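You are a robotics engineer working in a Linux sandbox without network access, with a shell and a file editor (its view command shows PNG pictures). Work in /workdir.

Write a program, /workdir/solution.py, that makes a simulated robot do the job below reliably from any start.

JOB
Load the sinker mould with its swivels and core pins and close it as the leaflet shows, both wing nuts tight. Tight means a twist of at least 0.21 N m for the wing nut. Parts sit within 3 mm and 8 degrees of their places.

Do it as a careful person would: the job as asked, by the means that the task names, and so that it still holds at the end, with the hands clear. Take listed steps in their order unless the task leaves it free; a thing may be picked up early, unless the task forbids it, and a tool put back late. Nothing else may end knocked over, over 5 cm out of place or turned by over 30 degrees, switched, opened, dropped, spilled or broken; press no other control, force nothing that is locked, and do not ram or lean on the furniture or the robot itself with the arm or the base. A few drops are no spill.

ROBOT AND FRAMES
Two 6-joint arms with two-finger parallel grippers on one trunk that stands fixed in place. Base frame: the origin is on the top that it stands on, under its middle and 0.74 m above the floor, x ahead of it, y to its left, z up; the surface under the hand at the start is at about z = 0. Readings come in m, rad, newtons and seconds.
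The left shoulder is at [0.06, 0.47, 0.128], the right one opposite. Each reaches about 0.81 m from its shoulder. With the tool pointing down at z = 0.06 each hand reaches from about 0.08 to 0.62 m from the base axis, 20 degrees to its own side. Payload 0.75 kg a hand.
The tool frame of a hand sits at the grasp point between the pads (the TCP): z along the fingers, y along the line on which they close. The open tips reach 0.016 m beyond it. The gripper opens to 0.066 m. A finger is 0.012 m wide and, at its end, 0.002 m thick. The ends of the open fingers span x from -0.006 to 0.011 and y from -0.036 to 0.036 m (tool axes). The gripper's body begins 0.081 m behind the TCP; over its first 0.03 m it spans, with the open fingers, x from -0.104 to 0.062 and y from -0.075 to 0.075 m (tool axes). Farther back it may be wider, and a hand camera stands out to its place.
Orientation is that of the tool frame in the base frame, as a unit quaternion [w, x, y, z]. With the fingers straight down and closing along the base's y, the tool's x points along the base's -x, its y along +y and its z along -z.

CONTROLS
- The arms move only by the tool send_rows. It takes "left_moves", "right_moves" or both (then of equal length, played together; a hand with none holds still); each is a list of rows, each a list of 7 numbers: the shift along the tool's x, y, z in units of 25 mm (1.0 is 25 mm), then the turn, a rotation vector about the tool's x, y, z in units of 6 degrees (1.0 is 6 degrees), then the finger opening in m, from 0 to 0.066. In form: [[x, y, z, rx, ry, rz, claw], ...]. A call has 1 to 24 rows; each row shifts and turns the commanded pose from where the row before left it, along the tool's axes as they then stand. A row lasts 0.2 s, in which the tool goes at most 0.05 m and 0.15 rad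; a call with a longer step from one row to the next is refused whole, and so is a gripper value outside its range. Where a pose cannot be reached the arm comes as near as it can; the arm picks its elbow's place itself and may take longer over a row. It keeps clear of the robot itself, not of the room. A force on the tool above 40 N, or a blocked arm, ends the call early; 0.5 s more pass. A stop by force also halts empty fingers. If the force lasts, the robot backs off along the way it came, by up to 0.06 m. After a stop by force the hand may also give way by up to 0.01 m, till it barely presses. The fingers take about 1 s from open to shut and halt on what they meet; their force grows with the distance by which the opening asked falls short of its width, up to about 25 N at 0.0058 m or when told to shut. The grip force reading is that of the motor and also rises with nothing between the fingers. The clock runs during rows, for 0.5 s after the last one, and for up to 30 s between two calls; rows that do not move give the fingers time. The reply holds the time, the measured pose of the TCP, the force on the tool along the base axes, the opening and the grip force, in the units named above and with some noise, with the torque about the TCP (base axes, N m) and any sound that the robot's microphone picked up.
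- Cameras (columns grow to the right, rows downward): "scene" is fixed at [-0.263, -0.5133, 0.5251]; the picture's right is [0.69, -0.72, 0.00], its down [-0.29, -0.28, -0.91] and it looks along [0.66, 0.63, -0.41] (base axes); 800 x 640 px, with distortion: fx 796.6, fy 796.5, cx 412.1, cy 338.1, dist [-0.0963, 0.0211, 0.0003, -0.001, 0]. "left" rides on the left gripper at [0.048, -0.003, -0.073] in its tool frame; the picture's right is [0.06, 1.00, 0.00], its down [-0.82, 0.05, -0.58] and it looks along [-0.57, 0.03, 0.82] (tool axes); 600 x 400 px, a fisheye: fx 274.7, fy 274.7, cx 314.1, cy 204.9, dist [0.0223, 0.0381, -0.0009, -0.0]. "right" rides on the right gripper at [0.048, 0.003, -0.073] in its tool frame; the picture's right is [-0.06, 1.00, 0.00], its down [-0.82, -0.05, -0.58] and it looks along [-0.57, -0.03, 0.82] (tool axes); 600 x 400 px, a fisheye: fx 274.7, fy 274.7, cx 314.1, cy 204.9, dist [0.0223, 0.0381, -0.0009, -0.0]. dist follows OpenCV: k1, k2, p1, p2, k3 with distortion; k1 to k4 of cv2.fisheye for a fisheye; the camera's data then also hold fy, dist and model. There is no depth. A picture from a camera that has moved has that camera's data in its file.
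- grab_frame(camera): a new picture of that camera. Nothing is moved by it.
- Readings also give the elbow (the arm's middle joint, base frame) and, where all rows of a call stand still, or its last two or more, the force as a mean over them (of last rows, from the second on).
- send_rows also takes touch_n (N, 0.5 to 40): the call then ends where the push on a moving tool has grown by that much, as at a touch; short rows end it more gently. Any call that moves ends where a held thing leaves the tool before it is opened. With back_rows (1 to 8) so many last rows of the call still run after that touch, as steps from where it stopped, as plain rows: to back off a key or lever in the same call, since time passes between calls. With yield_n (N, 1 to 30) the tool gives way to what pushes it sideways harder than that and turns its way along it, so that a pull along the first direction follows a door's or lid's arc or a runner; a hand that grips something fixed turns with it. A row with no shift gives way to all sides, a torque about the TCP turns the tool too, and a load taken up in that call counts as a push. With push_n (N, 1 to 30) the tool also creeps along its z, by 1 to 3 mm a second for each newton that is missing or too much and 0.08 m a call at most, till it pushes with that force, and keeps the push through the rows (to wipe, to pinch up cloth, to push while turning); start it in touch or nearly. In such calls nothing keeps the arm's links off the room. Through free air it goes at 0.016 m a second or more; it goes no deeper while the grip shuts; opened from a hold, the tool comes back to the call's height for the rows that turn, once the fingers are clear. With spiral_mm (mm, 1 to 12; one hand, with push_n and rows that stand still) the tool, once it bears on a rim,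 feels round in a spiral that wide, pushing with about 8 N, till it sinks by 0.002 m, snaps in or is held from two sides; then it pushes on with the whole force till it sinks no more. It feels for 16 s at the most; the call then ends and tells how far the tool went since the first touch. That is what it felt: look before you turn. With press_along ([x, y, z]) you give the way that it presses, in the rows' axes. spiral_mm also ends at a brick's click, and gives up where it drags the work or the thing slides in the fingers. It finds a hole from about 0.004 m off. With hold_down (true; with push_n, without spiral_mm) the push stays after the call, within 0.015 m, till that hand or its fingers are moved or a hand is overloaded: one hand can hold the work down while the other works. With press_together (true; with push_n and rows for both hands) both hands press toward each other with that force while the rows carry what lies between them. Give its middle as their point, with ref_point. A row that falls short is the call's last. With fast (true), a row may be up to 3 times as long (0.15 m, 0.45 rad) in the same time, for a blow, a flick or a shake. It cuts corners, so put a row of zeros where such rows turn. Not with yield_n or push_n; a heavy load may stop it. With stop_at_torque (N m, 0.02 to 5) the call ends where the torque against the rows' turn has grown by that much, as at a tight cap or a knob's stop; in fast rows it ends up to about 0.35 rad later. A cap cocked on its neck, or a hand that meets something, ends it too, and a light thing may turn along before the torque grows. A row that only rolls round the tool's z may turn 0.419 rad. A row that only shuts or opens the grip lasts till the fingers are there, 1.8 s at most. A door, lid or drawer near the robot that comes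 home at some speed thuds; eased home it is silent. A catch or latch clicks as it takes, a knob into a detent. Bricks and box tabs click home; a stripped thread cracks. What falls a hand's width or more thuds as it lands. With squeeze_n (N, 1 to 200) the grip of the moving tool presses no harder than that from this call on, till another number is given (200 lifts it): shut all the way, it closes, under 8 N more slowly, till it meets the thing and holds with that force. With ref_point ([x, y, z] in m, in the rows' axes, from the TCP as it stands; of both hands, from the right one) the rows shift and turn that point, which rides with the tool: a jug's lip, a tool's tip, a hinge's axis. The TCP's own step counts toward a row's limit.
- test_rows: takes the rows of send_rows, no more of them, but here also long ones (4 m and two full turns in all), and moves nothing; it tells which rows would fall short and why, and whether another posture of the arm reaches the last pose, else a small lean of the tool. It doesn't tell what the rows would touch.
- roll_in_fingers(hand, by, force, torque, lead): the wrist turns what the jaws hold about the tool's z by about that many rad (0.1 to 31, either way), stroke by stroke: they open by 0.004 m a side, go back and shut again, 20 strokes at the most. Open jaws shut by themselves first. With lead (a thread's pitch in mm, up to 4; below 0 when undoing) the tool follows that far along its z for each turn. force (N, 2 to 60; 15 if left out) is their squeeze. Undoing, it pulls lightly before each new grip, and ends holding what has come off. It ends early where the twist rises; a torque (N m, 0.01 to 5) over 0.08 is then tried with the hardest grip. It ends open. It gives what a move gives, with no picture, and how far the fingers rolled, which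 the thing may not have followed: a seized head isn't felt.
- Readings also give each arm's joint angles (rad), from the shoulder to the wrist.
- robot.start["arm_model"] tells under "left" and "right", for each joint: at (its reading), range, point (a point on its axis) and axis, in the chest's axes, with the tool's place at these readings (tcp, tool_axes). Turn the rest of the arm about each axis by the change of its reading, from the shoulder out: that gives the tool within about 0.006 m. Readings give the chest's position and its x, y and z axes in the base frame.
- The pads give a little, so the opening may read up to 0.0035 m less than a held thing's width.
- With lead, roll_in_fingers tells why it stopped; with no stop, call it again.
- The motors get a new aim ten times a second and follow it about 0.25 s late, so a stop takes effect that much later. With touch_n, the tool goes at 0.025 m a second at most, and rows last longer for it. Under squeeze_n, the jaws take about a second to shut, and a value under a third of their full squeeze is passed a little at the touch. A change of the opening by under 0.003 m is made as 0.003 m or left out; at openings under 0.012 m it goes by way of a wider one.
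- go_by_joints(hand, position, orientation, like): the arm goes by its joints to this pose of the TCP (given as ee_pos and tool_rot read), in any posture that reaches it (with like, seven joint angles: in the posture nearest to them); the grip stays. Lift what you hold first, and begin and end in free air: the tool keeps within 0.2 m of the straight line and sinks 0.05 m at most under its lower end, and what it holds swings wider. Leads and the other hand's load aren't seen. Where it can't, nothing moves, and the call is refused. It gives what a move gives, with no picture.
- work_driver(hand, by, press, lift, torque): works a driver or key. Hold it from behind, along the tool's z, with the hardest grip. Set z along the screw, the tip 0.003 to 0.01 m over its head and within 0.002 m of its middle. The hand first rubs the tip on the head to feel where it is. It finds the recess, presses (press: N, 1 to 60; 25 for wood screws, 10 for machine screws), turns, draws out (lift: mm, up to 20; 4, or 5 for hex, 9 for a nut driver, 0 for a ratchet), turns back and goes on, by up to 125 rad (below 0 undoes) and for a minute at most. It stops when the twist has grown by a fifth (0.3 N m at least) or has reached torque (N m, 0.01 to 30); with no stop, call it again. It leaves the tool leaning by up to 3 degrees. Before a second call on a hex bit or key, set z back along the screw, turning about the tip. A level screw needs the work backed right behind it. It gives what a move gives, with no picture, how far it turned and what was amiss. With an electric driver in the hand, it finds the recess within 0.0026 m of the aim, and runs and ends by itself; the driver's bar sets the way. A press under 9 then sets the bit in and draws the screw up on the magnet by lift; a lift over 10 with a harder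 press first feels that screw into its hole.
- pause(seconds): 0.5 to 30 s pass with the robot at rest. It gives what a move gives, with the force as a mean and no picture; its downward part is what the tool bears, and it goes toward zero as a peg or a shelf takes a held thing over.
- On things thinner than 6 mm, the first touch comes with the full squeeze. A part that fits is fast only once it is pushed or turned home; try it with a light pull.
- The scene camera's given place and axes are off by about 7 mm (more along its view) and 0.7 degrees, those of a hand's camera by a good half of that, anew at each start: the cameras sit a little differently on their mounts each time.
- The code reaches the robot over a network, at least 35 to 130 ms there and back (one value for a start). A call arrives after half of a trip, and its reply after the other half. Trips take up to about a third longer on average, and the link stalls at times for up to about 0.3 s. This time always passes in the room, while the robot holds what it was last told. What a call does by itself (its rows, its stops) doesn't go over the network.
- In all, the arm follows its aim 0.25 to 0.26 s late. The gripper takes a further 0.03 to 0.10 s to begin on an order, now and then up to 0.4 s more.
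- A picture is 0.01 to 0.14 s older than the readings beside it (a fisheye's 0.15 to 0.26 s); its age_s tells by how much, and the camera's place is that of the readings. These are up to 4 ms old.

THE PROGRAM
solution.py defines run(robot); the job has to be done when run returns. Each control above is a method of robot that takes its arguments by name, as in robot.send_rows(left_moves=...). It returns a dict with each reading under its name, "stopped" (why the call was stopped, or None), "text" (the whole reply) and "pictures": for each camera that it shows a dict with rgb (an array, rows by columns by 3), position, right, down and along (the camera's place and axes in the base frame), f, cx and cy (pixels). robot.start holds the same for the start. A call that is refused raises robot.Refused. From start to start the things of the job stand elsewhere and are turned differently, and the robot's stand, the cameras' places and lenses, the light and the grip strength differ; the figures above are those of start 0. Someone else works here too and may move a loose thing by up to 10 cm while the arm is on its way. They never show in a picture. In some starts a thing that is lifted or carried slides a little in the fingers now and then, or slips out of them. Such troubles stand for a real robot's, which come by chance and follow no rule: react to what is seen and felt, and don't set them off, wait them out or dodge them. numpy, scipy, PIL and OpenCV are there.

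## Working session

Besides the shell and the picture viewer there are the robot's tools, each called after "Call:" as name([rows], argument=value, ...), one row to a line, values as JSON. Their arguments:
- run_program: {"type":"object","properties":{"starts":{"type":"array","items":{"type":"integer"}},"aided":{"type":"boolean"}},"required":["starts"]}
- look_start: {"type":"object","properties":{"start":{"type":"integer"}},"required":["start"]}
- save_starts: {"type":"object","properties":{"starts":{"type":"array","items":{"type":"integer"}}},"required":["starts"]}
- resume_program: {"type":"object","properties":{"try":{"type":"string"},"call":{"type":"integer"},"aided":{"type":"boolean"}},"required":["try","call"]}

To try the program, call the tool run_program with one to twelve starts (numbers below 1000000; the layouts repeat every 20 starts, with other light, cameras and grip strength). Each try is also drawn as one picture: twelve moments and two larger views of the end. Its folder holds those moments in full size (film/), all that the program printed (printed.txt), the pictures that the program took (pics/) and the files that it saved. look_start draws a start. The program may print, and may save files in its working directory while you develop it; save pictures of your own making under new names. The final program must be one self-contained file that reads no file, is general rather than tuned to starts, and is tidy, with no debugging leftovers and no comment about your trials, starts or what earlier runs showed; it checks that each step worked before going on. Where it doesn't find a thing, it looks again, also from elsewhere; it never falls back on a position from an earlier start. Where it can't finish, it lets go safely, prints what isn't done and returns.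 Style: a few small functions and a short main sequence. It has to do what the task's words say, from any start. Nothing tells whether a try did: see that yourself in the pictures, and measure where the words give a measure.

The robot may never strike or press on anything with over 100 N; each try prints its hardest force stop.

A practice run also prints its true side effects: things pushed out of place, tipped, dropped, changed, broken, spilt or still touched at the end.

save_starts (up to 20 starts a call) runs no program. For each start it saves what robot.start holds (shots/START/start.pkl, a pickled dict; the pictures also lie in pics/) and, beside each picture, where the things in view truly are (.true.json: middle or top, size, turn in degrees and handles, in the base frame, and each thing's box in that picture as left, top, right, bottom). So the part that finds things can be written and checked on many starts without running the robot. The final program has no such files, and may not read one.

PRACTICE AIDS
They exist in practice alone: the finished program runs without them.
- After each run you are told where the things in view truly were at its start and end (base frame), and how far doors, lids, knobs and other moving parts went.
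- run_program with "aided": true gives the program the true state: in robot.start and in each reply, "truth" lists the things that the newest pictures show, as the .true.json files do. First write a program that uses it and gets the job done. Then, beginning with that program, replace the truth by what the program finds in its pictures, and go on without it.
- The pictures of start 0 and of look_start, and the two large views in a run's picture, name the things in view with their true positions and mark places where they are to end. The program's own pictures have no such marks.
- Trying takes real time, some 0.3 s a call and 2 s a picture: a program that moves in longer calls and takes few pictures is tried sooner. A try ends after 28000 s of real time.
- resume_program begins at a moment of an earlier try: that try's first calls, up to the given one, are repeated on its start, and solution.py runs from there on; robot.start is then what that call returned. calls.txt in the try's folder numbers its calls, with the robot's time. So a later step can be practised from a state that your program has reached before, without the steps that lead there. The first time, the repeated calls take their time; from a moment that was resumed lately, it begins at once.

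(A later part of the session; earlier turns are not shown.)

View /workdir/runs/052_start338/film.png

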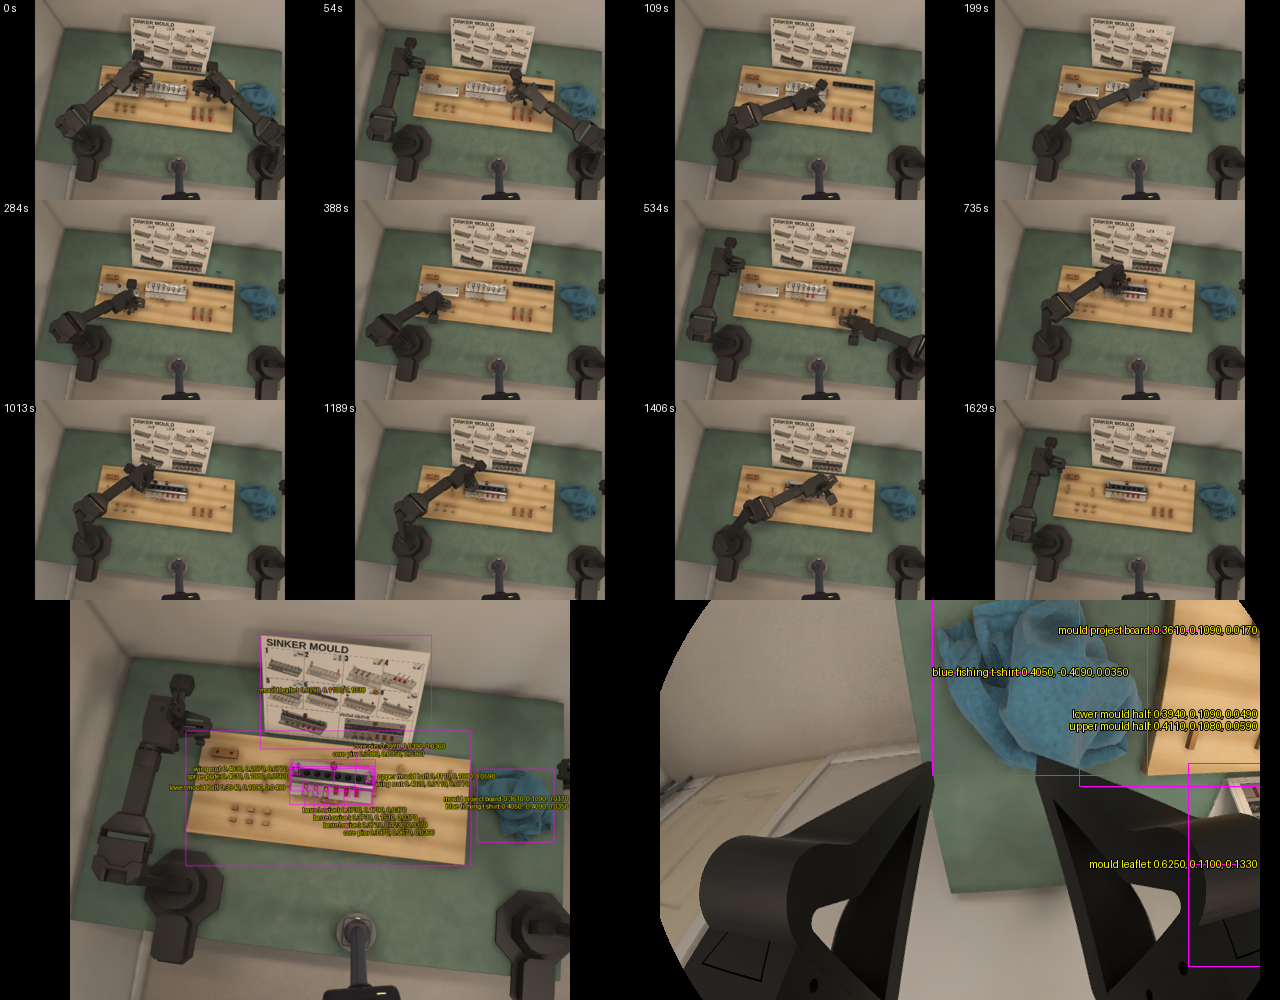

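```bash
cd /workdir; ls runs/052_start338/pics | grep png | wc -l; ls runs/052_start338/pics | grep png | sed -n '1,400p' | tr '\n' ' ' | cut -c1-1800; echo; cat dev/mont.py; cat src/80_main.py
```

```text
166
000_left.png 000_right.png 000_scene.png 004_left.png 008_left.png 011_left.png 016_right.png 019_right.png 023_right.png 027_right.png 030_right.png 032_right.png 034_right.png 037_right.png 039_right.png 043_left.png 046_left.png 048_left.png 051_left.png 053_left.png 056_left.png 060_left.png 062_left.png 065_left.png 067_left.png 071_right.png 073_right.png 076_right.png 078_right.png 082_left.png 085_left.png 098_left.png 1007_left.png 1009_left.png 1013_left.png 102_left.png 104_left.png 1096_left.png 1098_left.png 121_left.png 123_left.png 126_left.png 129_left.png 142_left.png 144_left.png 146_left.png 149_left.png 184_left.png 186_left.png 188_left.png 192_left.png 204_left.png 207_left.png 209_left.png 226_left.png 228_left.png 230_left.png 233_left.png 245_left.png 247_left.png 249_left.png 270_left.png 273_left.png 276_left.png 279_left.png 292_left.png 294_left.png 296_left.png 309_left.png 311_left.png 314_left.png 317_left.png 331_left.png 333_left.png 335_left.png 353_left.png 355_left.png 357_left.png 360_left.png 373_left.png 375_left.png 377_left.png 388_left.png 390_left.png 394_right.png 397_right.png 410_right.png 412_right.png 414_right.png 434_right.png 436_right.png 440_left.png 442_left.png 444_left.png 446_left.png 448_left.png 451_left.png 464_left.png 466_left.png 468_left.png 478_left.png 494_left.png 496_left.png 499_right.png 502_right.png 515_right.png 517_right.png 519_right.png 534_right.png 536_right.png 540_left.png 543_left.png 555_left.png 557_left.png 559_left.png 567_left.png 577_left.png 579_left.png 581_left.png 584_left.png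 595_left.png 597_left.png 599_left.png 618_left.png 620_left.png 622_left.png 625_left.png 641_left.png 645_left.png 647_left.png 672_left.png 674_left.png 677_right.png 681_right.png 698_right.png 701_righ

import sys,glob,os
from PIL import Image,ImageDraw
def mont(files,out,cols=3,scale=1.0,crop=None,rot=False):
    ims=[]
    for f in files:
        im=Image.open(f).convert('RGB')
        if crop: im=im.crop(crop)
        if rot: im=im.rotate(180)
        im=im.resize((int(im.width*scale),int(im.height*scale)),Image.BICUBIC)
        ImageDraw.Draw(im).text((3,3),os.path.basename(f),fill=(255,255,0)); ims.append(im)
    w=max(i.width for i in ims);h=max(i.height for i in ims)
    W=Image.new('RGB',(w*min(cols,len(ims)),h*((len(ims)+cols-1)//cols)))
    for i,im in enumerate(ims): W.paste(im,((i%cols)*w,(i//cols)*h))
    W.save(out)
if __name__=='__main__':
    import argparse
    a=argparse.ArgumentParser();a.add_argument('f',nargs='+');a.add_argument('-o',default='/tmp/a.png');a.add_argument('-c',type=int,default=3);a.add_argument('-s',type=float,default=1);a.add_argument('-x');a.add_argument('-r',action='store_true')
    a=a.parse_args();mont(a.f,a.o,a.c,a.s,tuple(map(int,a.x.split(','))) if a.x else None,a.r)


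# ----------------------------------------------------------------------- job

def fit(cell, part):
    """Gets one part into its place, making good what goes wrong on the way."""
    stuck, reason = False, f"the {part.kind.name} does not stay in its place"
    for _ in range(16):
        try:
            if stuck:
                recover(cell)
            stuck = False
            if part.pose is None:
                find_again(cell, part)
            if not is_seated(part):
                carry(cell, part)
                continue
            if part.kind is NUT:
                tighten(cell, part)
            else:
                part.pose = pose((*part.pose[:2, 3], part.goal[2, 3]))
            part.fitted = True
            return
        except Trouble as trouble:
            stuck, reason = True, trouble
            print(f"Trying again: {trouble}.")
    raise Failure(reason)


def review(cell, parts):
    """Looks once more at the parts that the upper half will hide, and puts back any that has shifted."""
    for kind in (SWIVEL, PIN):
        group = [part for part in parts if part.kind is kind]
        pictures = cell.inspect(group[1].goal[:3, 3], 45, 2)
        for part in group:
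            if find_part(cell, part, pictures) < 0:
                part.last_seen, part.pose = part.pose, None
            part.fitted = False
    for part in parts:
        if not part.fitted:
            fit(cell, part)


def stand_clear(cell):
    """Gets both hands empty and away from the mould."""
    for _ in range(4 if cell.active else 0):
        with suppress(Trouble):
            if cell.active.part:
                recover(cell)
            cell.park(cell.active)
            return


def run(robot):
    cell = Cell(robot)
    inner, outer = cell.parts[:8], cell.parts[8:]
    try:
        for arm in cell.arms:
            cell.get_bearings(arm)
        search(cell, missing(outer))
        for part in inner:
            fit(cell, part)
        review(cell, inner)
        for part in outer:
            fit(cell, part)
        print("The mould is loaded and closed, and both wing nuts are tight.")
    except (Failure, Trouble) as reason:
        print(f"Stopped: {reason}. Not done:", ", ".join(part.kind.name for part in cell.parts if not part.fitted))
    stand_clear(cell)
```

```bash
cd /workdir; P=runs/052_start338/pics; python3 dev/mont.py $P/121_left.png $P/123_left.png $P/184_left.png $P/186_left.png $P/494_left.png $P/496_left.png $P/672_left.png $P/674_left.png $P/1096_left.png -r -c 3 -s 0.75 -o /tmp/a.png; ls runs/052_start332/pics | grep png | sort -n | tr '\n' ' '
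```

```text
000_left.png 000_right.png 000_scene.png 004_left.png 008_left.png 011_left.png 016_right.png 019_right.png 023_right.png 027_right.png 030_right.png 032_right.png 035_right.png 037_right.png 040_right.png 042_right.png 045_right.png 049_left.png 052_left.png 054_left.png 057_left.png 061_right.png 064_right.png 067_right.png 069_right.png 072_right.png 074_right.png 077_right.png 079_right.png 082_right.png 084_right.png 088_left.png 091_left.png 105_left.png 108_left.png 110_left.png 120_left.png 122_left.png 126_right.png 129_right.png 141_right.png 143_right.png 145_right.png 175_right.png 178_right.png 181_left.png 184_left.png 197_left.png 199_left.png 202_left.png 217_left.png 220_left.png 222_left.png 225_left.png 238_left.png 240_left.png 242_left.png 260_left.png 262_left.png 264_left.png 267_left.png 280_left.png 282_left.png 284_left.png 296_left.png 298_left.png 300_left.png 303_left.png 316_left.png 318_left.png 320_left.png 337_left.png 339_left.png 342_right.png 345_right.png 358_right.png 360_right.png 362_right.png 371_right.png 373_right.png 375_right.png 378_right.png 390_right.png 392_right.png 395_right.png 418_right.png 421_right.png 424_right.png 427_right.png 440_right.png 442_right.png 445_right.png 455_right.png 457_right.png 461_left.png 463_left.png 466_left.png 468_left.png 470_left.png 473_left.png 485_left.png 487_left.png 489_left.png 504_left.png 525_left.png 527_left.png 530_right.png 533_right.png 545_right.png 548_right.png 550_right.png 559_right.png 574_right.png 576_right.png 580_right.png 583_right.png 594_right.png 596_right.png 598_right.png 608_right.png 610_right.png 614_left.png 617_left.png 628_left.png 630_left.png 632_left.png 651_left.png 653_left.png 656_right.png 659_right.png 671_right.png 673_right.png 675_right.png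 706_right.png 708_right.png 711_right.png 714_right.png 729_right.png 731_right.png 733_right.png 735_right.png 737_right.png 739_right.png 741_right.png 743_right.png 746_right.png 748_right.png 750_right.png 752_right.png 755_right.png 757_right.png 759_right.png 761_right.png 763_right.png 765_right.png 768_right.png 770_right.png 772_right.png 774_right.png 776_right.png 778_right.png 780_right.png 782_right.png 785_right.png 787_right.png 789_right.png 791_right.png 793_right.png 795_right.png 797_right.png 799_right.png 801_right.png 803_right.png 806_left.png 808_left.png 810_left.png 813_left.png 816_right.png 818_right.png 820_right.png 823_right.png 826_right.png 828_right.png 830_right.png 832_right.png 834_right.png 836_right.png 838_right.png 840_right.png 842_right.png 845_left.png 847_left.png 850_left.png 853_right.png 855_right.png 857_right.png 859_right.png 862_right.png 864_right.png 866_right.png 868_right.png 870_right.png 872_right.png 874_right.png 877_right.png 891_right.png 893_right.png 896_right.png 898_right.png 900_right.png 902_right.png 904_right.png 906_right.png 908_right.png 911_right.png 915_right.png 917_right.png 919_right.png 921_right.png 923_right.png 925_right.png 927_right.png 929_right.png 931_right.png 935_right.png 949_right.png 951_right.png 953_right.png 955_right.png 957_right.png 959_right.png 961_right.png 964_right.png 976_right.png 980_right.png 982_right.png 995_right.png 997_right.png 1001_left.png 1004_left.png 1008_left.png 1010_left.png 1012_left.png 1014_left.png 1016_left.png 1018_left.png 1020_left.png 1023_left.png 1034_left.png 1037_left.png 1039_left.png 1059_left.png 1062_left.png 1064_left.png 1066_left.png 1175_left.png 1177_left.png 1181_right.png 1184_right.png 1199_right.png 1203_right.png 1205_right.png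 1217_right.png 1219_right.png 1221_right.png 1224_right.png 1236_right.png 1239_right.png 1241_right.png 1259_right.png 1262_right.png 1264_right.png 1266_right.png 1391_right.png 1394_right.png 
```

View /tmp/a.png

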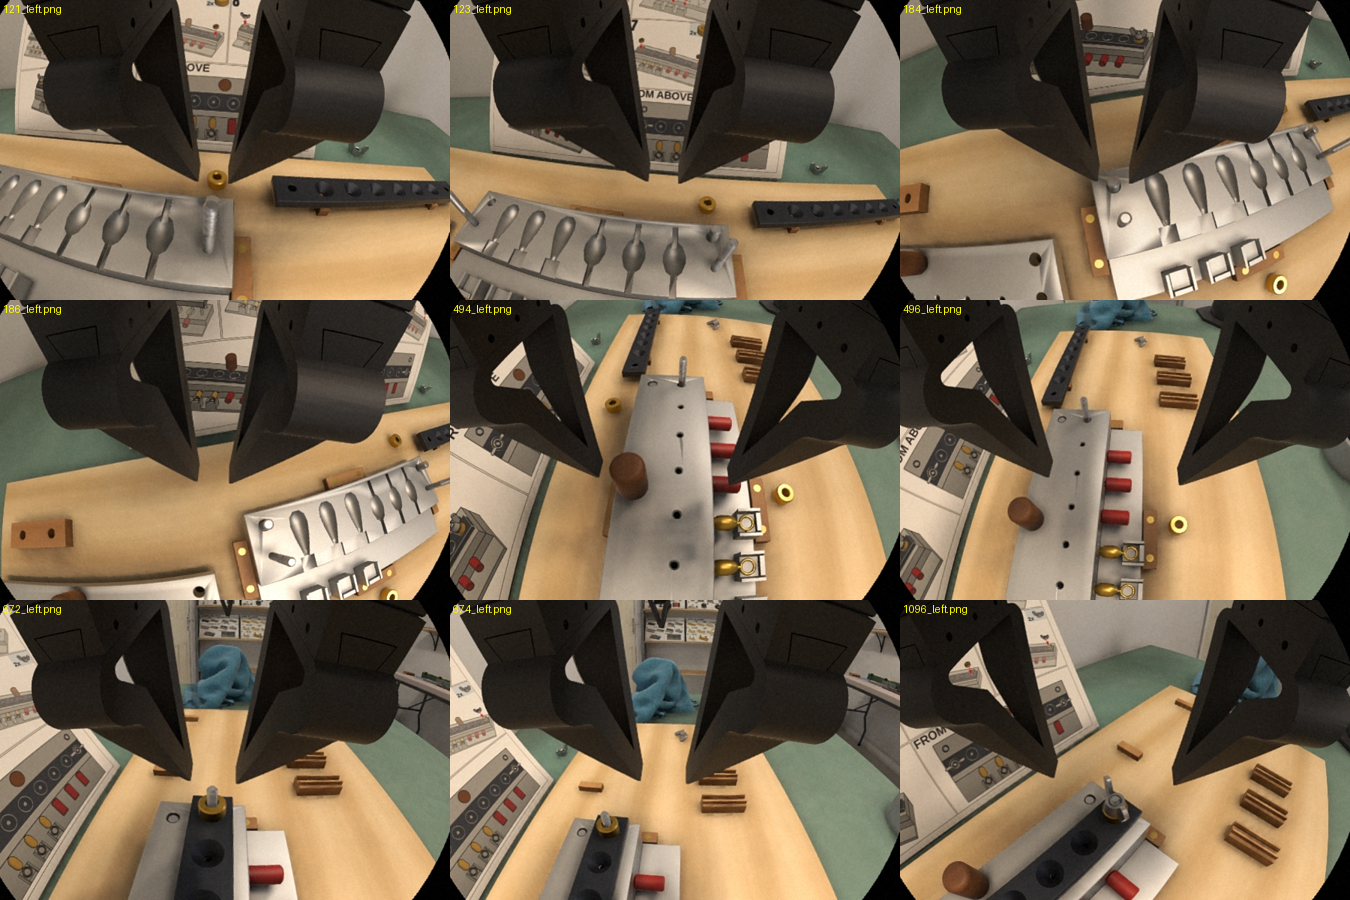

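```bash
cd /workdir; P=runs/052_start332/pics; python3 dev/mont.py $(for n in 711 714 729 733 741 748 759 774 791 818 828 840 855 866 874 877 891 896 908 921 935 949 961 964; do echo $P/${n}_right.png; done) -r -c 4 -s 0.6 -o /tmp/a.png; cat src/67_search.py
```

```text
STATIONS = np.array([(x, y) for k, y in enumerate((-340, -140, 60, 260)) for x in (-90, 30, 150)[::(-1) ** k]])
TUMBLED = twists(np.c_[np.zeros((1500, 3)), Rotation.random(1500, random_state=0).as_rotvec()])


def missing(parts):
    return [part for part in parts if part.pose is None]


def showing(pictures, place):
    """The two nearest of the pictures that show a place."""
    some = [p for p in pictures if sample(cv2.erode(p.clear, np.ones((11, 11))), p.project(place[None]))[0]]
    return sorted(some, key=lambda p: np.linalg.norm(p.camera[:3, 3] - place))[:2]


def is_new(cell, place, room=11):
    """Whether no known part lies within so many mm of this place."""
    known = [apply(part.pose, part.kind.landmark) for part in cell.parts if part.pose is not None]
    return np.linalg.norm(known - place, axis=1).min() > room


def best_match(cell, parts, place, pictures, ground, tumbled=False):
    """The share of edges, the pose and the one of the missing parts that suit the pictures of a place best."""
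    kinds = {part.kind: part for part in missing(parts) if pictures}
    finds = [(*recognise(cell, kind, place, pictures, ground, TUMBLED if tumbled else kind.lying), part)
             for kind, part in kinds.items()]
    finds = [(share, T, part) for share, T, part in finds if is_new(cell, apply(T, part.kind.landmark))]
    return max(finds, key=lambda find: find[0], default=(0, None, None))


def identify(cell, parts, place, ground, tumbled):
    """Takes a closer look at a place, and gives what lies there to one of the missing parts, if it is one."""
    is_long = any(part.kind.weight for part in parts)
    distance = 130 if is_long else 45 if abs(place[1]) < cell.extent - 30 else 100
    pictures = cell.inspect(place, distance, 2)
    share, T, part = best_match(cell, parts, place, pictures, ground, tumbled)
    if RECOGNISED < share < 0.7:
        more = [unexplained(cell, picture) for picture in cell.inspect(place, distance, 2, Y)]
        share = (share + refit(part.kind.shape, T, more, pose(T[:3, 3]), (1, 1, 1, 2, 2, 3), cell.things())[1]) / 2
        pictures += more
    if share > RECOGNISED:
        part.pose = T
        if find_part(cell, part, pictures) < 0:
            part.pose = None
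        else:
            cell.extent = max(cell.extent, abs(T[1, 3]))


def find_leaflet(cell, pictures):
    T = scan(LEAFLET, STAY, pictures, STAY, (14, 120, 0, 0, 0, 0), cell.things())
    T, share = refit(LEAFLET, T, pictures, shift(172) @ T, (3, 3, 0.5, 0.2, 1, 1), cell.things())
    if share > SEEN:
        cell.leaflet = [T]


def survey(cell, parts, stations, thorough, hints=()):
    """Looks down from the stations and follows up what shows there as parts at rest; if thorough, then as lying anyhow."""
    pictures = [picture for x, y in stations for picture in cell.inspect((x, y, BOARD_TOP), 130)]
    if len(cell.leaflet) > 1 and len(pictures) > 2:
        find_leaflet(cell, pictures)
    ground = cell.ground()
    places = [*hints, *oddities(cell, pictures, ground)]
    inside = [place for place in places if abs(place[1]) < cell.extent]
    beyond = [place for place in places if abs(place[1]) >= cell.extent]
    for place in inside[:25] + beyond[:15]:
        if is_new(cell, place):
            share, T, part = best_match(cell, parts, place, showing(pictures, place), ground)
            if share > RECOGNISED + 0.03:
                identify(cell, parts, apply(T, part.kind.landmark), ground, False)
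    for place in [place for place in inside if thorough and is_new(cell, place, 22)][:8]:
        if missing(parts) and is_new(cell, place):
            identify(cell, parts, place, ground, True)


def search(cell, parts):
    """Looks all over the table for the parts whose places are not known, again and from elsewhere if need be."""
    for offset, thorough in ((0, False), (-40, True), (25, True)):
        if missing(parts):
            survey(cell, parts, STATIONS + offset, thorough)


def find_again(cell, part):
    """Looks for a part where it was last seen; the less plainly it shows there, the farther round it looks too."""
    spare, old = 0, None
    if part.last_seen is not None:
        place = apply(part.last_seen, part.kind.landmark)
        pictures = cell.inspect(place, 45, 2)
        part.pose = part.last_seen
        spare = find_part(cell, part, pictures)
        if spare < 0.25:
            old, part.pose = part.pose, None
            survey(cell, [part], place[:2] + [(-45, -45), (45, 45)], True, [place])
    if spare < 0.1:
        search(cell, [part])
    if part.pose is None:
        if spare <= 0:
            raise Failure(f"a {part.kind.name} is not to be seen")
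        part.pose = old
```

View /tmp/a.png

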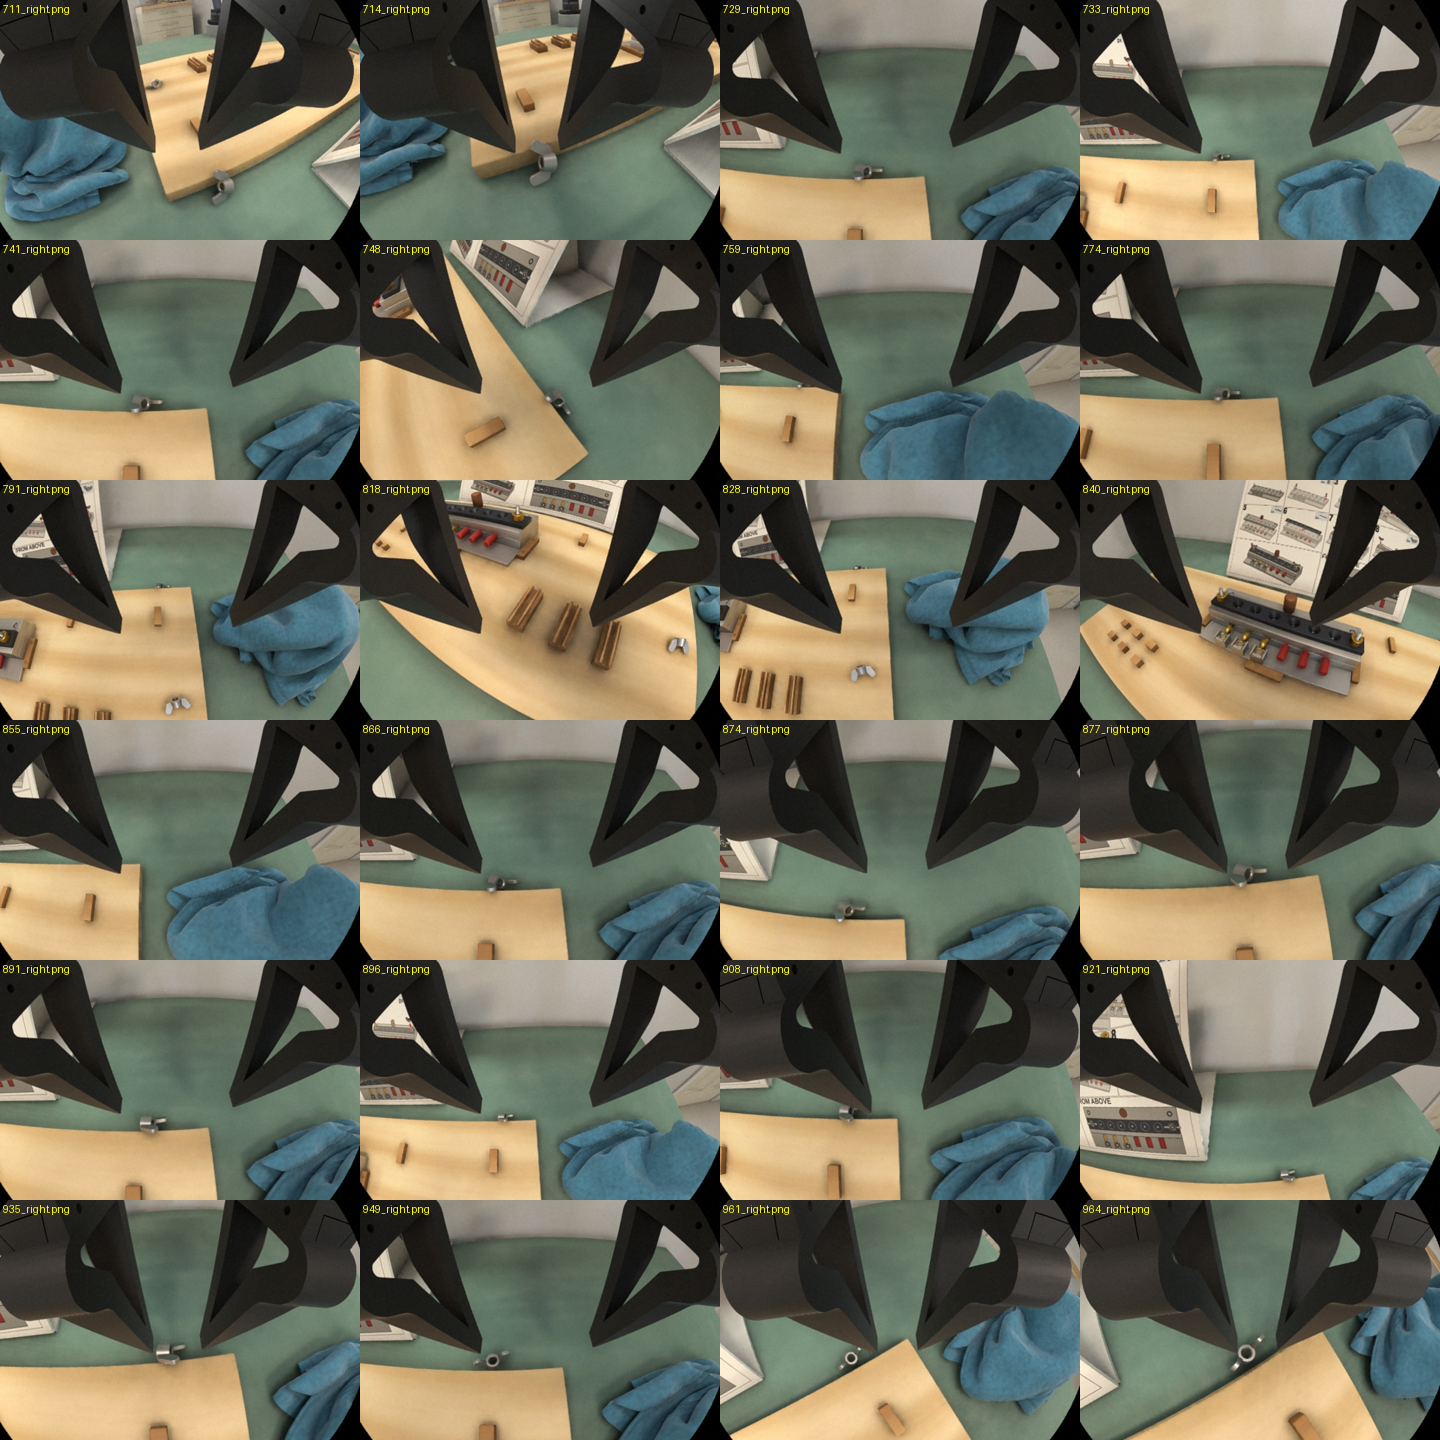

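Call:
run_program(starts=[361,365,370,377,384,388])

```text
start 361: the program ran to its end; ended at 1715 s after 1163 calls; force stops 0; side effects: none; picture: runs/053_start361/film.png
truly, at the start (base frame, m): locating dowel middle [0.445, 0.34, 0.035], turned -90.0 degrees; locating dowel middle [0.445, 0.3, 0.035], turned -90.0 degrees; barrel swivel middle [0.275, 0.265, 0.03], turned -90.0 degrees; barrel swivel middle [0.275, 0.22, 0.03], turned -90.0 degrees; barrel swivel middle [0.275, 0.175, 0.03], turned -90.0 degrees; core pin middle [0.289, -0.155, 0.031], turned -90.0 degrees; core pin middle [0.289, -0.2, 0.031], turned -90.0 degrees; core pin middle [0.289, -0.245, 0.031], turned -90.0 degrees; upper mould half middle [0.37, 0.265, 0.047], turned -90.0 degrees; sprue plate middle [0.455, -0.245, 0.03], turned -90.0 degrees; spacer collar middle [0.391, -0.178, 0.023], turned -46.0 degrees; spacer collar middle [0.486, -0.098, 0.023], turned 16.0 degrees; wing nut middle [0.409, -0.347, 0.023], turned 171.0 degrees; wing nut middle [0.326, -0.355, 0.023], turned -125.0 degrees; lower mould half middle [0.393, 0.01, 0.049], turned -90.0 degrees; mould project board middle [0.36, 0.01, 0.017], turned -90.0 degrees
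truly, at the end (base frame, m): locating dowel middle [0.429, 0.108, 0.038], turned -60.0 degrees; locating dowel middle [0.426, -0.088, 0.038], turned 164.0 degrees; barrel swivel middle [0.373, 0.08, 0.037], turned -92.0 degrees; barrel swivel middle [0.372, 0.052, 0.037], turned -90.0 degrees; barrel swivel middle [0.372, 0.025, 0.037], turned -91.0 degrees; core pin middle [0.396, -0.004, 0.036], turned -91.0 degrees; core pin middle [0.396, -0.032, 0.036], turned -91.0 degrees; core pin middle [0.396, -0.06, 0.036], turned -91.0 degrees; upper mould half middle [0.41, 0.01, 0.059], turned -91.0 degrees; sprue plate middle [0.403, 0.01, 0.056], turned -91.0 degrees; spacer collar middle [0.401, -0.088, 0.064], turned -89.0 degrees; spacer collar middle [0.404, 0.109, 0.064], turned 58.0 degrees; wing nut middle [0.401, -0.088, 0.077], turned 153.0 degrees; wing nut middle [0.403, 0.108, 0.077], turned -28.0 degrees; blue fishing t-shirt middle [0.405, -0.509, 0.035], its own corners (two of the hem, then the upper outer ends) [[0.41, -0.428, 0.002], [0.428, -0.504, 0.001], [0.307, -0.525, 0.001], [0.478, -0.448, 0.003]], the middle of its top edge [0.352, -0.601, 0.002], 17% lying open
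Trying again: a wing nut does not run down its stud.
Trying again: a wing nut does not run down its stud.
The mould is loaded and closed, and both wing nuts are tight.

start 365: the program ran to its end; ended at 1562 s after 983 calls; force stops 0; side effects: none; picture: runs/053_start365/film.png
truly, at the start (base frame, m): locating dowel middle [0.445, 0.39, 0.035], turned -90.0 degrees; locating dowel middle [0.445, 0.35, 0.035], turned -90.0 degrees; barrel swivel middle [0.275, 0.315, 0.03], turned -90.0 degrees; barrel swivel middle [0.275, 0.27, 0.03], turned -90.0 degrees; barrel swivel middle [0.275, 0.225, 0.03], turned -90.0 degrees; core pin middle [0.289, -0.105, 0.031], turned -90.0 degrees; core pin middle [0.289, -0.15, 0.031], turned -90.0 degrees; core pin middle [0.289, -0.195, 0.031], turned -90.0 degrees; upper mould half middle [0.37, 0.315, 0.047], turned -90.0 degrees; sprue plate middle [0.455, -0.195, 0.03], turned -90.0 degrees; spacer collar middle [0.31, 0.044, 0.023], turned -162.0 degrees; spacer collar middle [0.486, 0.045, 0.023], turned -134.0 degrees; wing nut middle [0.359, -0.22, 0.023], turned 142.0 degrees; wing nut middle [0.385, -0.275, 0.027], turned -90.0 degrees; lower mould half middle [0.393, 0.06, 0.049], turned -90.0 degrees; mould project board middle [0.36, 0.06, 0.017], turned -90.0 degrees
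truly, at the end (base frame, m): locating dowel middle [0.428, 0.159, 0.038], turned -90.0 degrees; locating dowel middle [0.428, -0.037, 0.038], turned -77.0 degrees; barrel swivel middle [0.372, 0.131, 0.037], turned -90.0 degrees; barrel swivel middle [0.373, 0.103, 0.037], turned -90.0 degrees; barrel swivel middle [0.373, 0.074, 0.037], turned -90.0 degrees; core pin middle [0.396, 0.047, 0.036], turned -90.0 degrees; core pin middle [0.396, 0.019, 0.036], turned -90.0 degrees; upper mould half middle [0.411, 0.061, 0.059], turned -90.0 degrees; sprue plate middle [0.402, 0.061, 0.056], turned -90.0 degrees; spacer collar middle [0.402, 0.159, 0.064], turned 68.0 degrees; spacer collar middle [0.402, -0.037, 0.064], turned 117.0 degrees; wing nut middle [0.403, 0.159, 0.077], turned -24.0 degrees; blue fishing t-shirt middle [0.405, -0.459, 0.035], its own corners (two of the hem, then the upper outer ends) [[0.41, -0.378, 0.002], [0.428, -0.454, 0.001], [0.307, -0.475, 0.001], [0.478, -0.398, 0.003]], the middle of its top edge [0.353, -0.551, 0.002], 17% lying open; lower mould half middle [0.394, 0.061, 0.049], turned -90.0 degrees
The mould is loaded and closed, and both wing nuts are tight.

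start 370: the program ran to its end; ended at 1762 s after 1101 calls; force stops 0; side effects: none; picture: runs/053_start370/film.png
truly, at the start (base frame, m): locating dowel middle [0.445, 0.34, 0.035], turned -90.0 degrees; locating dowel middle [0.445, 0.3, 0.035], turned -90.0 degrees; barrel swivel middle [0.275, 0.265, 0.03], turned -90.0 degrees; barrel swivel middle [0.275, 0.22, 0.03], turned -90.0 degrees; barrel swivel middle [0.275, 0.175, 0.03], turned -90.0 degrees; core pin middle [0.289, -0.155, 0.031], turned -90.0 degrees; core pin middle [0.289, -0.2, 0.031], turned -90.0 degrees; core pin middle [0.289, -0.245, 0.031], turned -90.0 degrees; upper mould half middle [0.37, 0.265, 0.047], turned -90.0 degrees; sprue plate middle [0.455, -0.245, 0.03], turned -90.0 degrees; spacer collar middle [0.495, 0.011, 0.023], turned 146.0 degrees; spacer collar middle [0.489, -0.129, 0.023], turned 90.0 degrees; wing nut middle [0.334, -0.29, 0.023], turned -99.0 degrees; wing nut middle [0.268, -0.422, 0.006], turned -78.0 degrees; lower mould half middle [0.393, 0.01, 0.049], turned -90.0 degrees; mould project board middle [0.36, 0.01, 0.017], turned -90.0 degrees
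truly, at the end (base frame, m): locating dowel middle [0.428, 0.108, 0.038], turned -59.0 degrees; locating dowel middle [0.428, -0.088, 0.038], turned 148.0 degrees; barrel swivel middle [0.373, 0.08, 0.037], turned -90.0 degrees; barrel swivel middle [0.373, 0.052, 0.037], turned -90.0 degrees; barrel swivel middle [0.373, 0.024, 0.037], turned -90.0 degrees; core pin middle [0.397, -0.004, 0.036], turned -90.0 degrees; core pin middle [0.397, -0.032, 0.036], turned -90.0 degrees; core pin middle [0.398, -0.059, 0.036], turned -90.0 degrees; upper mould half middle [0.411, 0.01, 0.059], turned -90.0 degrees; sprue plate middle [0.403, 0.01, 0.056], turned -90.0 degrees; spacer collar middle [0.403, -0.087, 0.064], turned 53.0 degrees; spacer collar middle [0.403, 0.109, 0.064], turned 65.0 degrees; wing nut middle [0.403, -0.088, 0.077], turned 154.0 degrees; wing nut middle [0.403, 0.108, 0.077], turned -29.0 degrees; blue fishing t-shirt middle [0.405, -0.509, 0.035], its own corners (two of the hem, then the upper outer ends) [[0.41, -0.428, 0.002], [0.428, -0.504, 0.001], [0.307, -0.525, 0.001], [0.478, -0.448, 0.003]], the middle of its top edge [0.352, -0.601, 0.002], 17% lying open
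The mould is loaded and closed, and both wing nuts are tight.

start 377: the program ran to its end; ended at 2053 s after 1400 calls; force stops 0; side effects: none; picture: runs/053_start377/film.png
truly, at the start (base frame, m): locating dowel middle [0.445, 0.29, 0.035], turned -90.0 degrees; locating dowel middle [0.445, 0.25, 0.035], turned -90.0 degrees; barrel swivel middle [0.275, 0.215, 0.03], turned -90.0 degrees; barrel swivel middle [0.275, 0.17, 0.03], turned -90.0 degrees; barrel swivel middle [0.275, 0.125, 0.03], turned -90.0 degrees; core pin middle [0.289, -0.205, 0.031], turned -90.0 degrees; core pin middle [0.289, -0.25, 0.031], turned -90.0 degrees; core pin middle [0.289, -0.295, 0.031], turned -90.0 degrees; upper mould half middle [0.37, 0.215, 0.047], turned -90.0 degrees; sprue plate middle [0.455, -0.295, 0.03], turned -90.0 degrees; spacer collar middle [0.498, -0.145, 0.023], turned 7.0 degrees; spacer collar middle [0.406, -0.216, 0.023], turned -43.0 degrees; wing nut middle [0.33, -0.383, 0.023], turned 53.0 degrees; wing nut middle [0.397, -0.33, 0.023], turned 108.0 degrees; lower mould half middle [0.393, -0.04, 0.049], turned -90.0 degrees; mould project board middle [0.36, -0.04, 0.017], turned -90.0 degrees
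truly, at the end (base frame, m): locating dowel middle [0.429, 0.058, 0.038], turned -57.0 degrees; locating dowel middle [0.426, -0.138, 0.038], turned 168.0 degrees; barrel swivel middle [0.374, 0.03, 0.037], turned -90.0 degrees; barrel swivel middle [0.372, 0.003, 0.037], turned -91.0 degrees; barrel swivel middle [0.372, -0.026, 0.037], turned -90.0 degrees; core pin middle [0.397, -0.054, 0.036], turned -91.0 degrees; core pin middle [0.396, -0.082, 0.036], turned -91.0 degrees; core pin middle [0.396, -0.11, 0.036], turned -90.0 degrees; upper mould half middle [0.411, -0.039, 0.059], turned -91.0 degrees; sprue plate middle [0.402, -0.04, 0.056], turned -91.0 degrees; spacer collar middle [0.402, -0.138, 0.064], turned -64.0 degrees; spacer collar middle [0.404, 0.058, 0.064], turned 13.0 degrees; wing nut middle [0.401, -0.138, 0.077], turned 153.0 degrees; wing nut middle [0.403, 0.058, 0.077], turned -23.0 degrees; blue fishing t-shirt middle [0.405, -0.559, 0.035], its own corners (two of the hem, then the upper outer ends) [[0.41, -0.478, 0.002], [0.428, -0.554, 0.001], [0.307, -0.575, 0.001], [0.478, -0.498, 0.003]], the middle of its top edge [0.352, -0.651, 0.002], 17% lying open
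Trying again: the right arm was stopped.
Trying again: a wing nut does not run down its stud.
The mould is loaded and closed, and both wing nuts are tight.

start 384: the program ran to its end; ended at 1694 s after 1110 calls; force stops 0; side effects: none; picture: runs/053_start384/film.png
truly, at the start (base frame, m): locating dowel middle [0.445, 0.34, 0.035], turned -90.0 degrees; locating dowel middle [0.445, 0.3, 0.035], turned -90.0 degrees; barrel swivel middle [0.275, 0.265, 0.03], turned -90.0 degrees; barrel swivel middle [0.275, 0.22, 0.03], turned -90.0 degrees; barrel swivel middle [0.275, 0.175, 0.03], turned -90.0 degrees; core pin middle [0.289, -0.155, 0.031], turned -90.0 degrees; core pin middle [0.289, -0.2, 0.031], turned -90.0 degrees; core pin middle [0.289, -0.245, 0.031], turned -90.0 degrees; upper mould half middle [0.37, 0.265, 0.047], turned -90.0 degrees; sprue plate middle [0.455, -0.245, 0.03], turned -90.0 degrees; spacer collar middle [0.504, -0.063, 0.023], turned -117.0 degrees; spacer collar middle [0.493, -0.206, 0.023], turned 160.0 degrees; wing nut middle [0.5, -0.323, 0.023], turned -167.0 degrees; wing nut middle [0.327, -0.295, 0.023], turned 51.0 degrees; lower mould half middle [0.393, 0.01, 0.049], turned -90.0 degrees; mould project board middle [0.36, 0.01, 0.017], turned -90.0 degrees
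truly, at the end (base frame, m): locating dowel middle [0.428, 0.108, 0.038], turned -76.0 degrees; locating dowel middle [0.427, -0.088, 0.038], turned 133.0 degrees; barrel swivel middle [0.373, 0.081, 0.037], turned -90.0 degrees; barrel swivel middle [0.372, 0.053, 0.037], turned -90.0 degrees; barrel swivel middle [0.373, 0.024, 0.037], turned -90.0 degrees; core pin middle [0.397, -0.004, 0.036], turned -90.0 degrees; core pin middle [0.396, -0.032, 0.036], turned -90.0 degrees; core pin middle [0.397, -0.059, 0.036], turned -90.0 degrees; upper mould half middle [0.411, 0.011, 0.059], turned -90.0 degrees; sprue plate middle [0.403, 0.01, 0.056], turned -90.0 degrees; spacer collar middle [0.403, 0.108, 0.064], turned 176.0 degrees; spacer collar middle [0.403, -0.088, 0.064], turned 150.0 degrees; wing nut middle [0.402, -0.088, 0.077], turned 146.0 degrees; wing nut middle [0.403, 0.108, 0.077], turned -26.0 degrees; blue fishing t-shirt middle [0.405, -0.509, 0.035], its own corners (two of the hem, then the upper outer ends) [[0.41, -0.428, 0.002], [0.428, -0.504, 0.001], [0.307, -0.525, 0.001], [0.478, -0.448, 0.003]], the middle of its top edge [0.353, -0.601, 0.002], 17% lying open
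Trying again: a wing nut does not run down its stud.
The mould is loaded and closed, and both wing nuts are tight.

start 388: the program ran to its end; ended at 2206 s after 1356 calls; force stops 0; side effects: none; picture: runs/053_start388/film.png
truly, at the start (base frame, m): locating dowel middle [0.445, 0.34, 0.035], turned -90.0 degrees; locating dowel middle [0.445, 0.3, 0.035], turned -90.0 degrees; barrel swivel middle [0.275, 0.265, 0.03], turned -90.0 degrees; barrel swivel middle [0.275, 0.22, 0.03], turned -90.0 degrees; barrel swivel middle [0.275, 0.175, 0.03], turned -90.0 degrees; core pin middle [0.289, -0.155, 0.031], turned -90.0 degrees; core pin middle [0.289, -0.2, 0.031], turned -90.0 degrees; core pin middle [0.289, -0.245, 0.031], turned -90.0 degrees; upper mould half middle [0.37, 0.265, 0.047], turned -90.0 degrees; sprue plate middle [0.455, -0.245, 0.03], turned -90.0 degrees; spacer collar middle [0.388, -0.13, 0.023], turned 66.0 degrees; spacer collar middle [0.363, -0.19, 0.023], turned 50.0 degrees; wing nut middle [0.5, -0.346, 0.023], turned 111.0 degrees; wing nut middle [0.348, -0.367, 0.023], turned -11.0 degrees; lower mould half middle [0.393, 0.01, 0.049], turned -90.0 degrees; mould project board middle [0.36, 0.01, 0.017], turned -90.0 degrees
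truly, at the end (base frame, m): locating dowel middle [0.428, 0.108, 0.038], turned -77.0 degrees; locating dowel middle [0.427, -0.088, 0.038], turned 150.0 degrees; barrel swivel middle [0.373, 0.08, 0.037], turned -90.0 degrees; barrel swivel middle [0.373, 0.053, 0.037], turned -90.0 degrees; barrel swivel middle [0.372, 0.024, 0.037], turned -90.0 degrees; core pin middle [0.395, -0.004, 0.036], turned -90.0 degrees; core pin middle [0.396, -0.032, 0.036], turned -90.0 degrees; core pin middle [0.396, -0.059, 0.036], turned -90.0 degrees; upper mould half middle [0.41, 0.011, 0.059], turned -91.0 degrees; sprue plate middle [0.402, 0.01, 0.056], turned -91.0 degrees; spacer collar middle [0.402, -0.088, 0.064], turned -139.0 degrees; spacer collar middle [0.403, 0.109, 0.064], turned 115.0 degrees; wing nut middle [0.401, -0.088, 0.077], turned 147.0 degrees; wing nut middle [0.403, 0.108, 0.077], turned -25.0 degrees; blue fishing t-shirt middle [0.402, -0.511, 0.034], its own corners (two of the hem, then the upper outer ends) [[0.41, -0.428, 0.002], [0.428, -0.504, 0.001], [0.307, -0.525, 0.001], [0.478, -0.448, 0.003]], the middle of its top edge [0.352, -0.601, 0.002], 17% lying open
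Trying again: the collar is not where it was.
Trying again: the wing nut is not where it was.
The mould is loaded and closed, and both wing nuts are tight.
```

```bash
cd /workdir; ls runs/053_start365/pics | grep png | sort -n | tail -22 | tr '\n' ' '; echo; ls runs/053_start365/film; echo; ls runs/053_start377/pics | grep png | sort -n | tr '\n' ' '; echo; grep -v -E "send_rows$|grab_frame$" runs/053_start377/calls.txt | head -20; grep -n "was stopped" -B12 -A3 src/*.py | head -70
```

```text
714_left.png 717_left.png 729_left.png 732_left.png 734_left.png 745_left.png 748_left.png 750_left.png 752_left.png 865_left.png 867_left.png 870_right.png 873_right.png 886_right.png 888_right.png 890_right.png 899_right.png 902_right.png 904_right.png 906_right.png 1036_right.png 1038_right.png 
00_0s.png
01_57s.png
02_112s.png
03_190s.png
04_273s.png
05_383s.png
06_532s.png
07_733s.png
08_1014s.png
09_1189s.png
10_1393s.png
11_1562s.png

000_left.png 000_right.png 000_scene.png 004_left.png 008_left.png 011_left.png 016_right.png 019_right.png 023_right.png 027_right.png 030_right.png 032_right.png 035_right.png 037_right.png 039_right.png 042_right.png 044_right.png 047_right.png 051_left.png 053_left.png 055_left.png 059_right.png 062_right.png 065_right.png 067_right.png 070_right.png 072_right.png 075_right.png 077_right.png 081_left.png 084_left.png 097_left.png 099_left.png 101_left.png 104_left.png 117_left.png 119_left.png 123_right.png 126_right.png 139_right.png 141_right.png 143_right.png 146_right.png 166_right.png 168_right.png 172_left.png 175_left.png 187_left.png 189_left.png 191_left.png 207_left.png 209_left.png 212_left.png 216_left.png 227_left.png 229_left.png 232_left.png 247_left.png 249_left.png 251_left.png 275_left.png 277_left.png 280_left.png 284_left.png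 296_left.png 298_left.png 300_left.png 307_left.png 309_left.png 311_left.png 314_left.png 327_left.png 329_left.png 331_left.png 333_left.png 343_left.png 345_left.png 349_right.png 352_right.png 365_right.png 368_right.png 370_right.png 388_right.png 390_right.png 393_right.png 396_right.png 408_right.png 410_right.png 412_right.png 424_right.png 426_right.png 429_right.png 432_right.png 445_right.png 447_right.png 449_right.png 464_right.png 466_right.png 470_right.png 472_right.png 474_right.png 476_right.png 479_left.png 482_left.png 500_left.png 502_left.png 504_left.png 529_left.png 531_left.png 533_left.png 546_left.png 581_left.png 583_left.png 587_right.png 590_right.png 602_right.png 604_right.png 606_right.png 622_right.png 625_right.png 627_right.png 640_right.png 655_right.png 657_right.png 660_right.png 663_right.png 686_right.png 692_right.png 694_right.png 696_right.png 698_right.png 700_right.png 703_right.png 705_right.png 708_right.png 720_right.png 722_right.png 724_right.png 734_right.png 748_right.png 750_right.png 752_right.png 755_right.png 767_right.png 769_right.png 771_right.png 780_right.png 783_right.png 786_left.png 789_left.png 815_left.png 817_left.png 819_left.png 843_left.png 845_left.png 848_right.png 851_right.png 863_right.png 865_right.png 867_right.png 886_right.png 888_right.png 890_right.png 893_right.png 912_right.png 916_right.png 918_right.png 927_right.png 929_right.png 932_left.png 935_left.png 945_left.png 947_left.png 949_left.png 982_left.png 985_left.png 987_left.png 989_left.png 1053_left.png 1055_left.png 1059_left.png 1148_left.png 1150_left.png 1153_right.png 1156_right.png 1180_right.png 1183_right.png 1185_right.png 1195_right.png 1197_right.png 1199_right.png 1202_right.png 1213_right.png 1215_right.png 1217_right.png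 1260_right.png 1262_right.png 1264_right.png 1277_right.png 1279_right.png 1281_right.png 1296_right.png 1298_right.png 1300_right.png 1314_right.png 1318_right.png 1320_right.png 1322_right.png 1458_right.png 1460_right.png 
1 0.8 s go_by_joints
11 20.9 s go_by_joints
643 873.4 s go_by_joints
1085 1559.4 s go_by_joints
1389 2038.7 s go_by_joints
src/50_arm.py-84-                self.read(self.robot.send_rows(**{self.side + "_moves": rows[first:first + 24]}, **options))
src/50_arm.py-85-                stopped = self.reply["stopped"]
src/50_arm.py-86-            except self.robot.Refused:
src/50_arm.py-87-                stopped = True
src/50_arm.py-88-            if stopped:
src/50_arm.py-89-                self.take_over()
src/50_arm.py-90-                return False
src/50_arm.py-91-        self.aim = aims[-1]
src/50_arm.py-92-        return True
src/50_arm.py-93-
src/50_arm.py-94-    def send(self, aims):
src/50_arm.py-95-        if not self.play(aims):
src/50_arm.py:96:            raise Trouble(f"the {self.side} arm was stopped")
src/50_arm.py-97-
src/50_arm.py-98-    def roll(self, to, lead=0.0, **options):
src/50_arm.py-99-        """Rolls the wrist about the line between the pads' middles, aiming lead mm along it; tells whether it got there."""
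```

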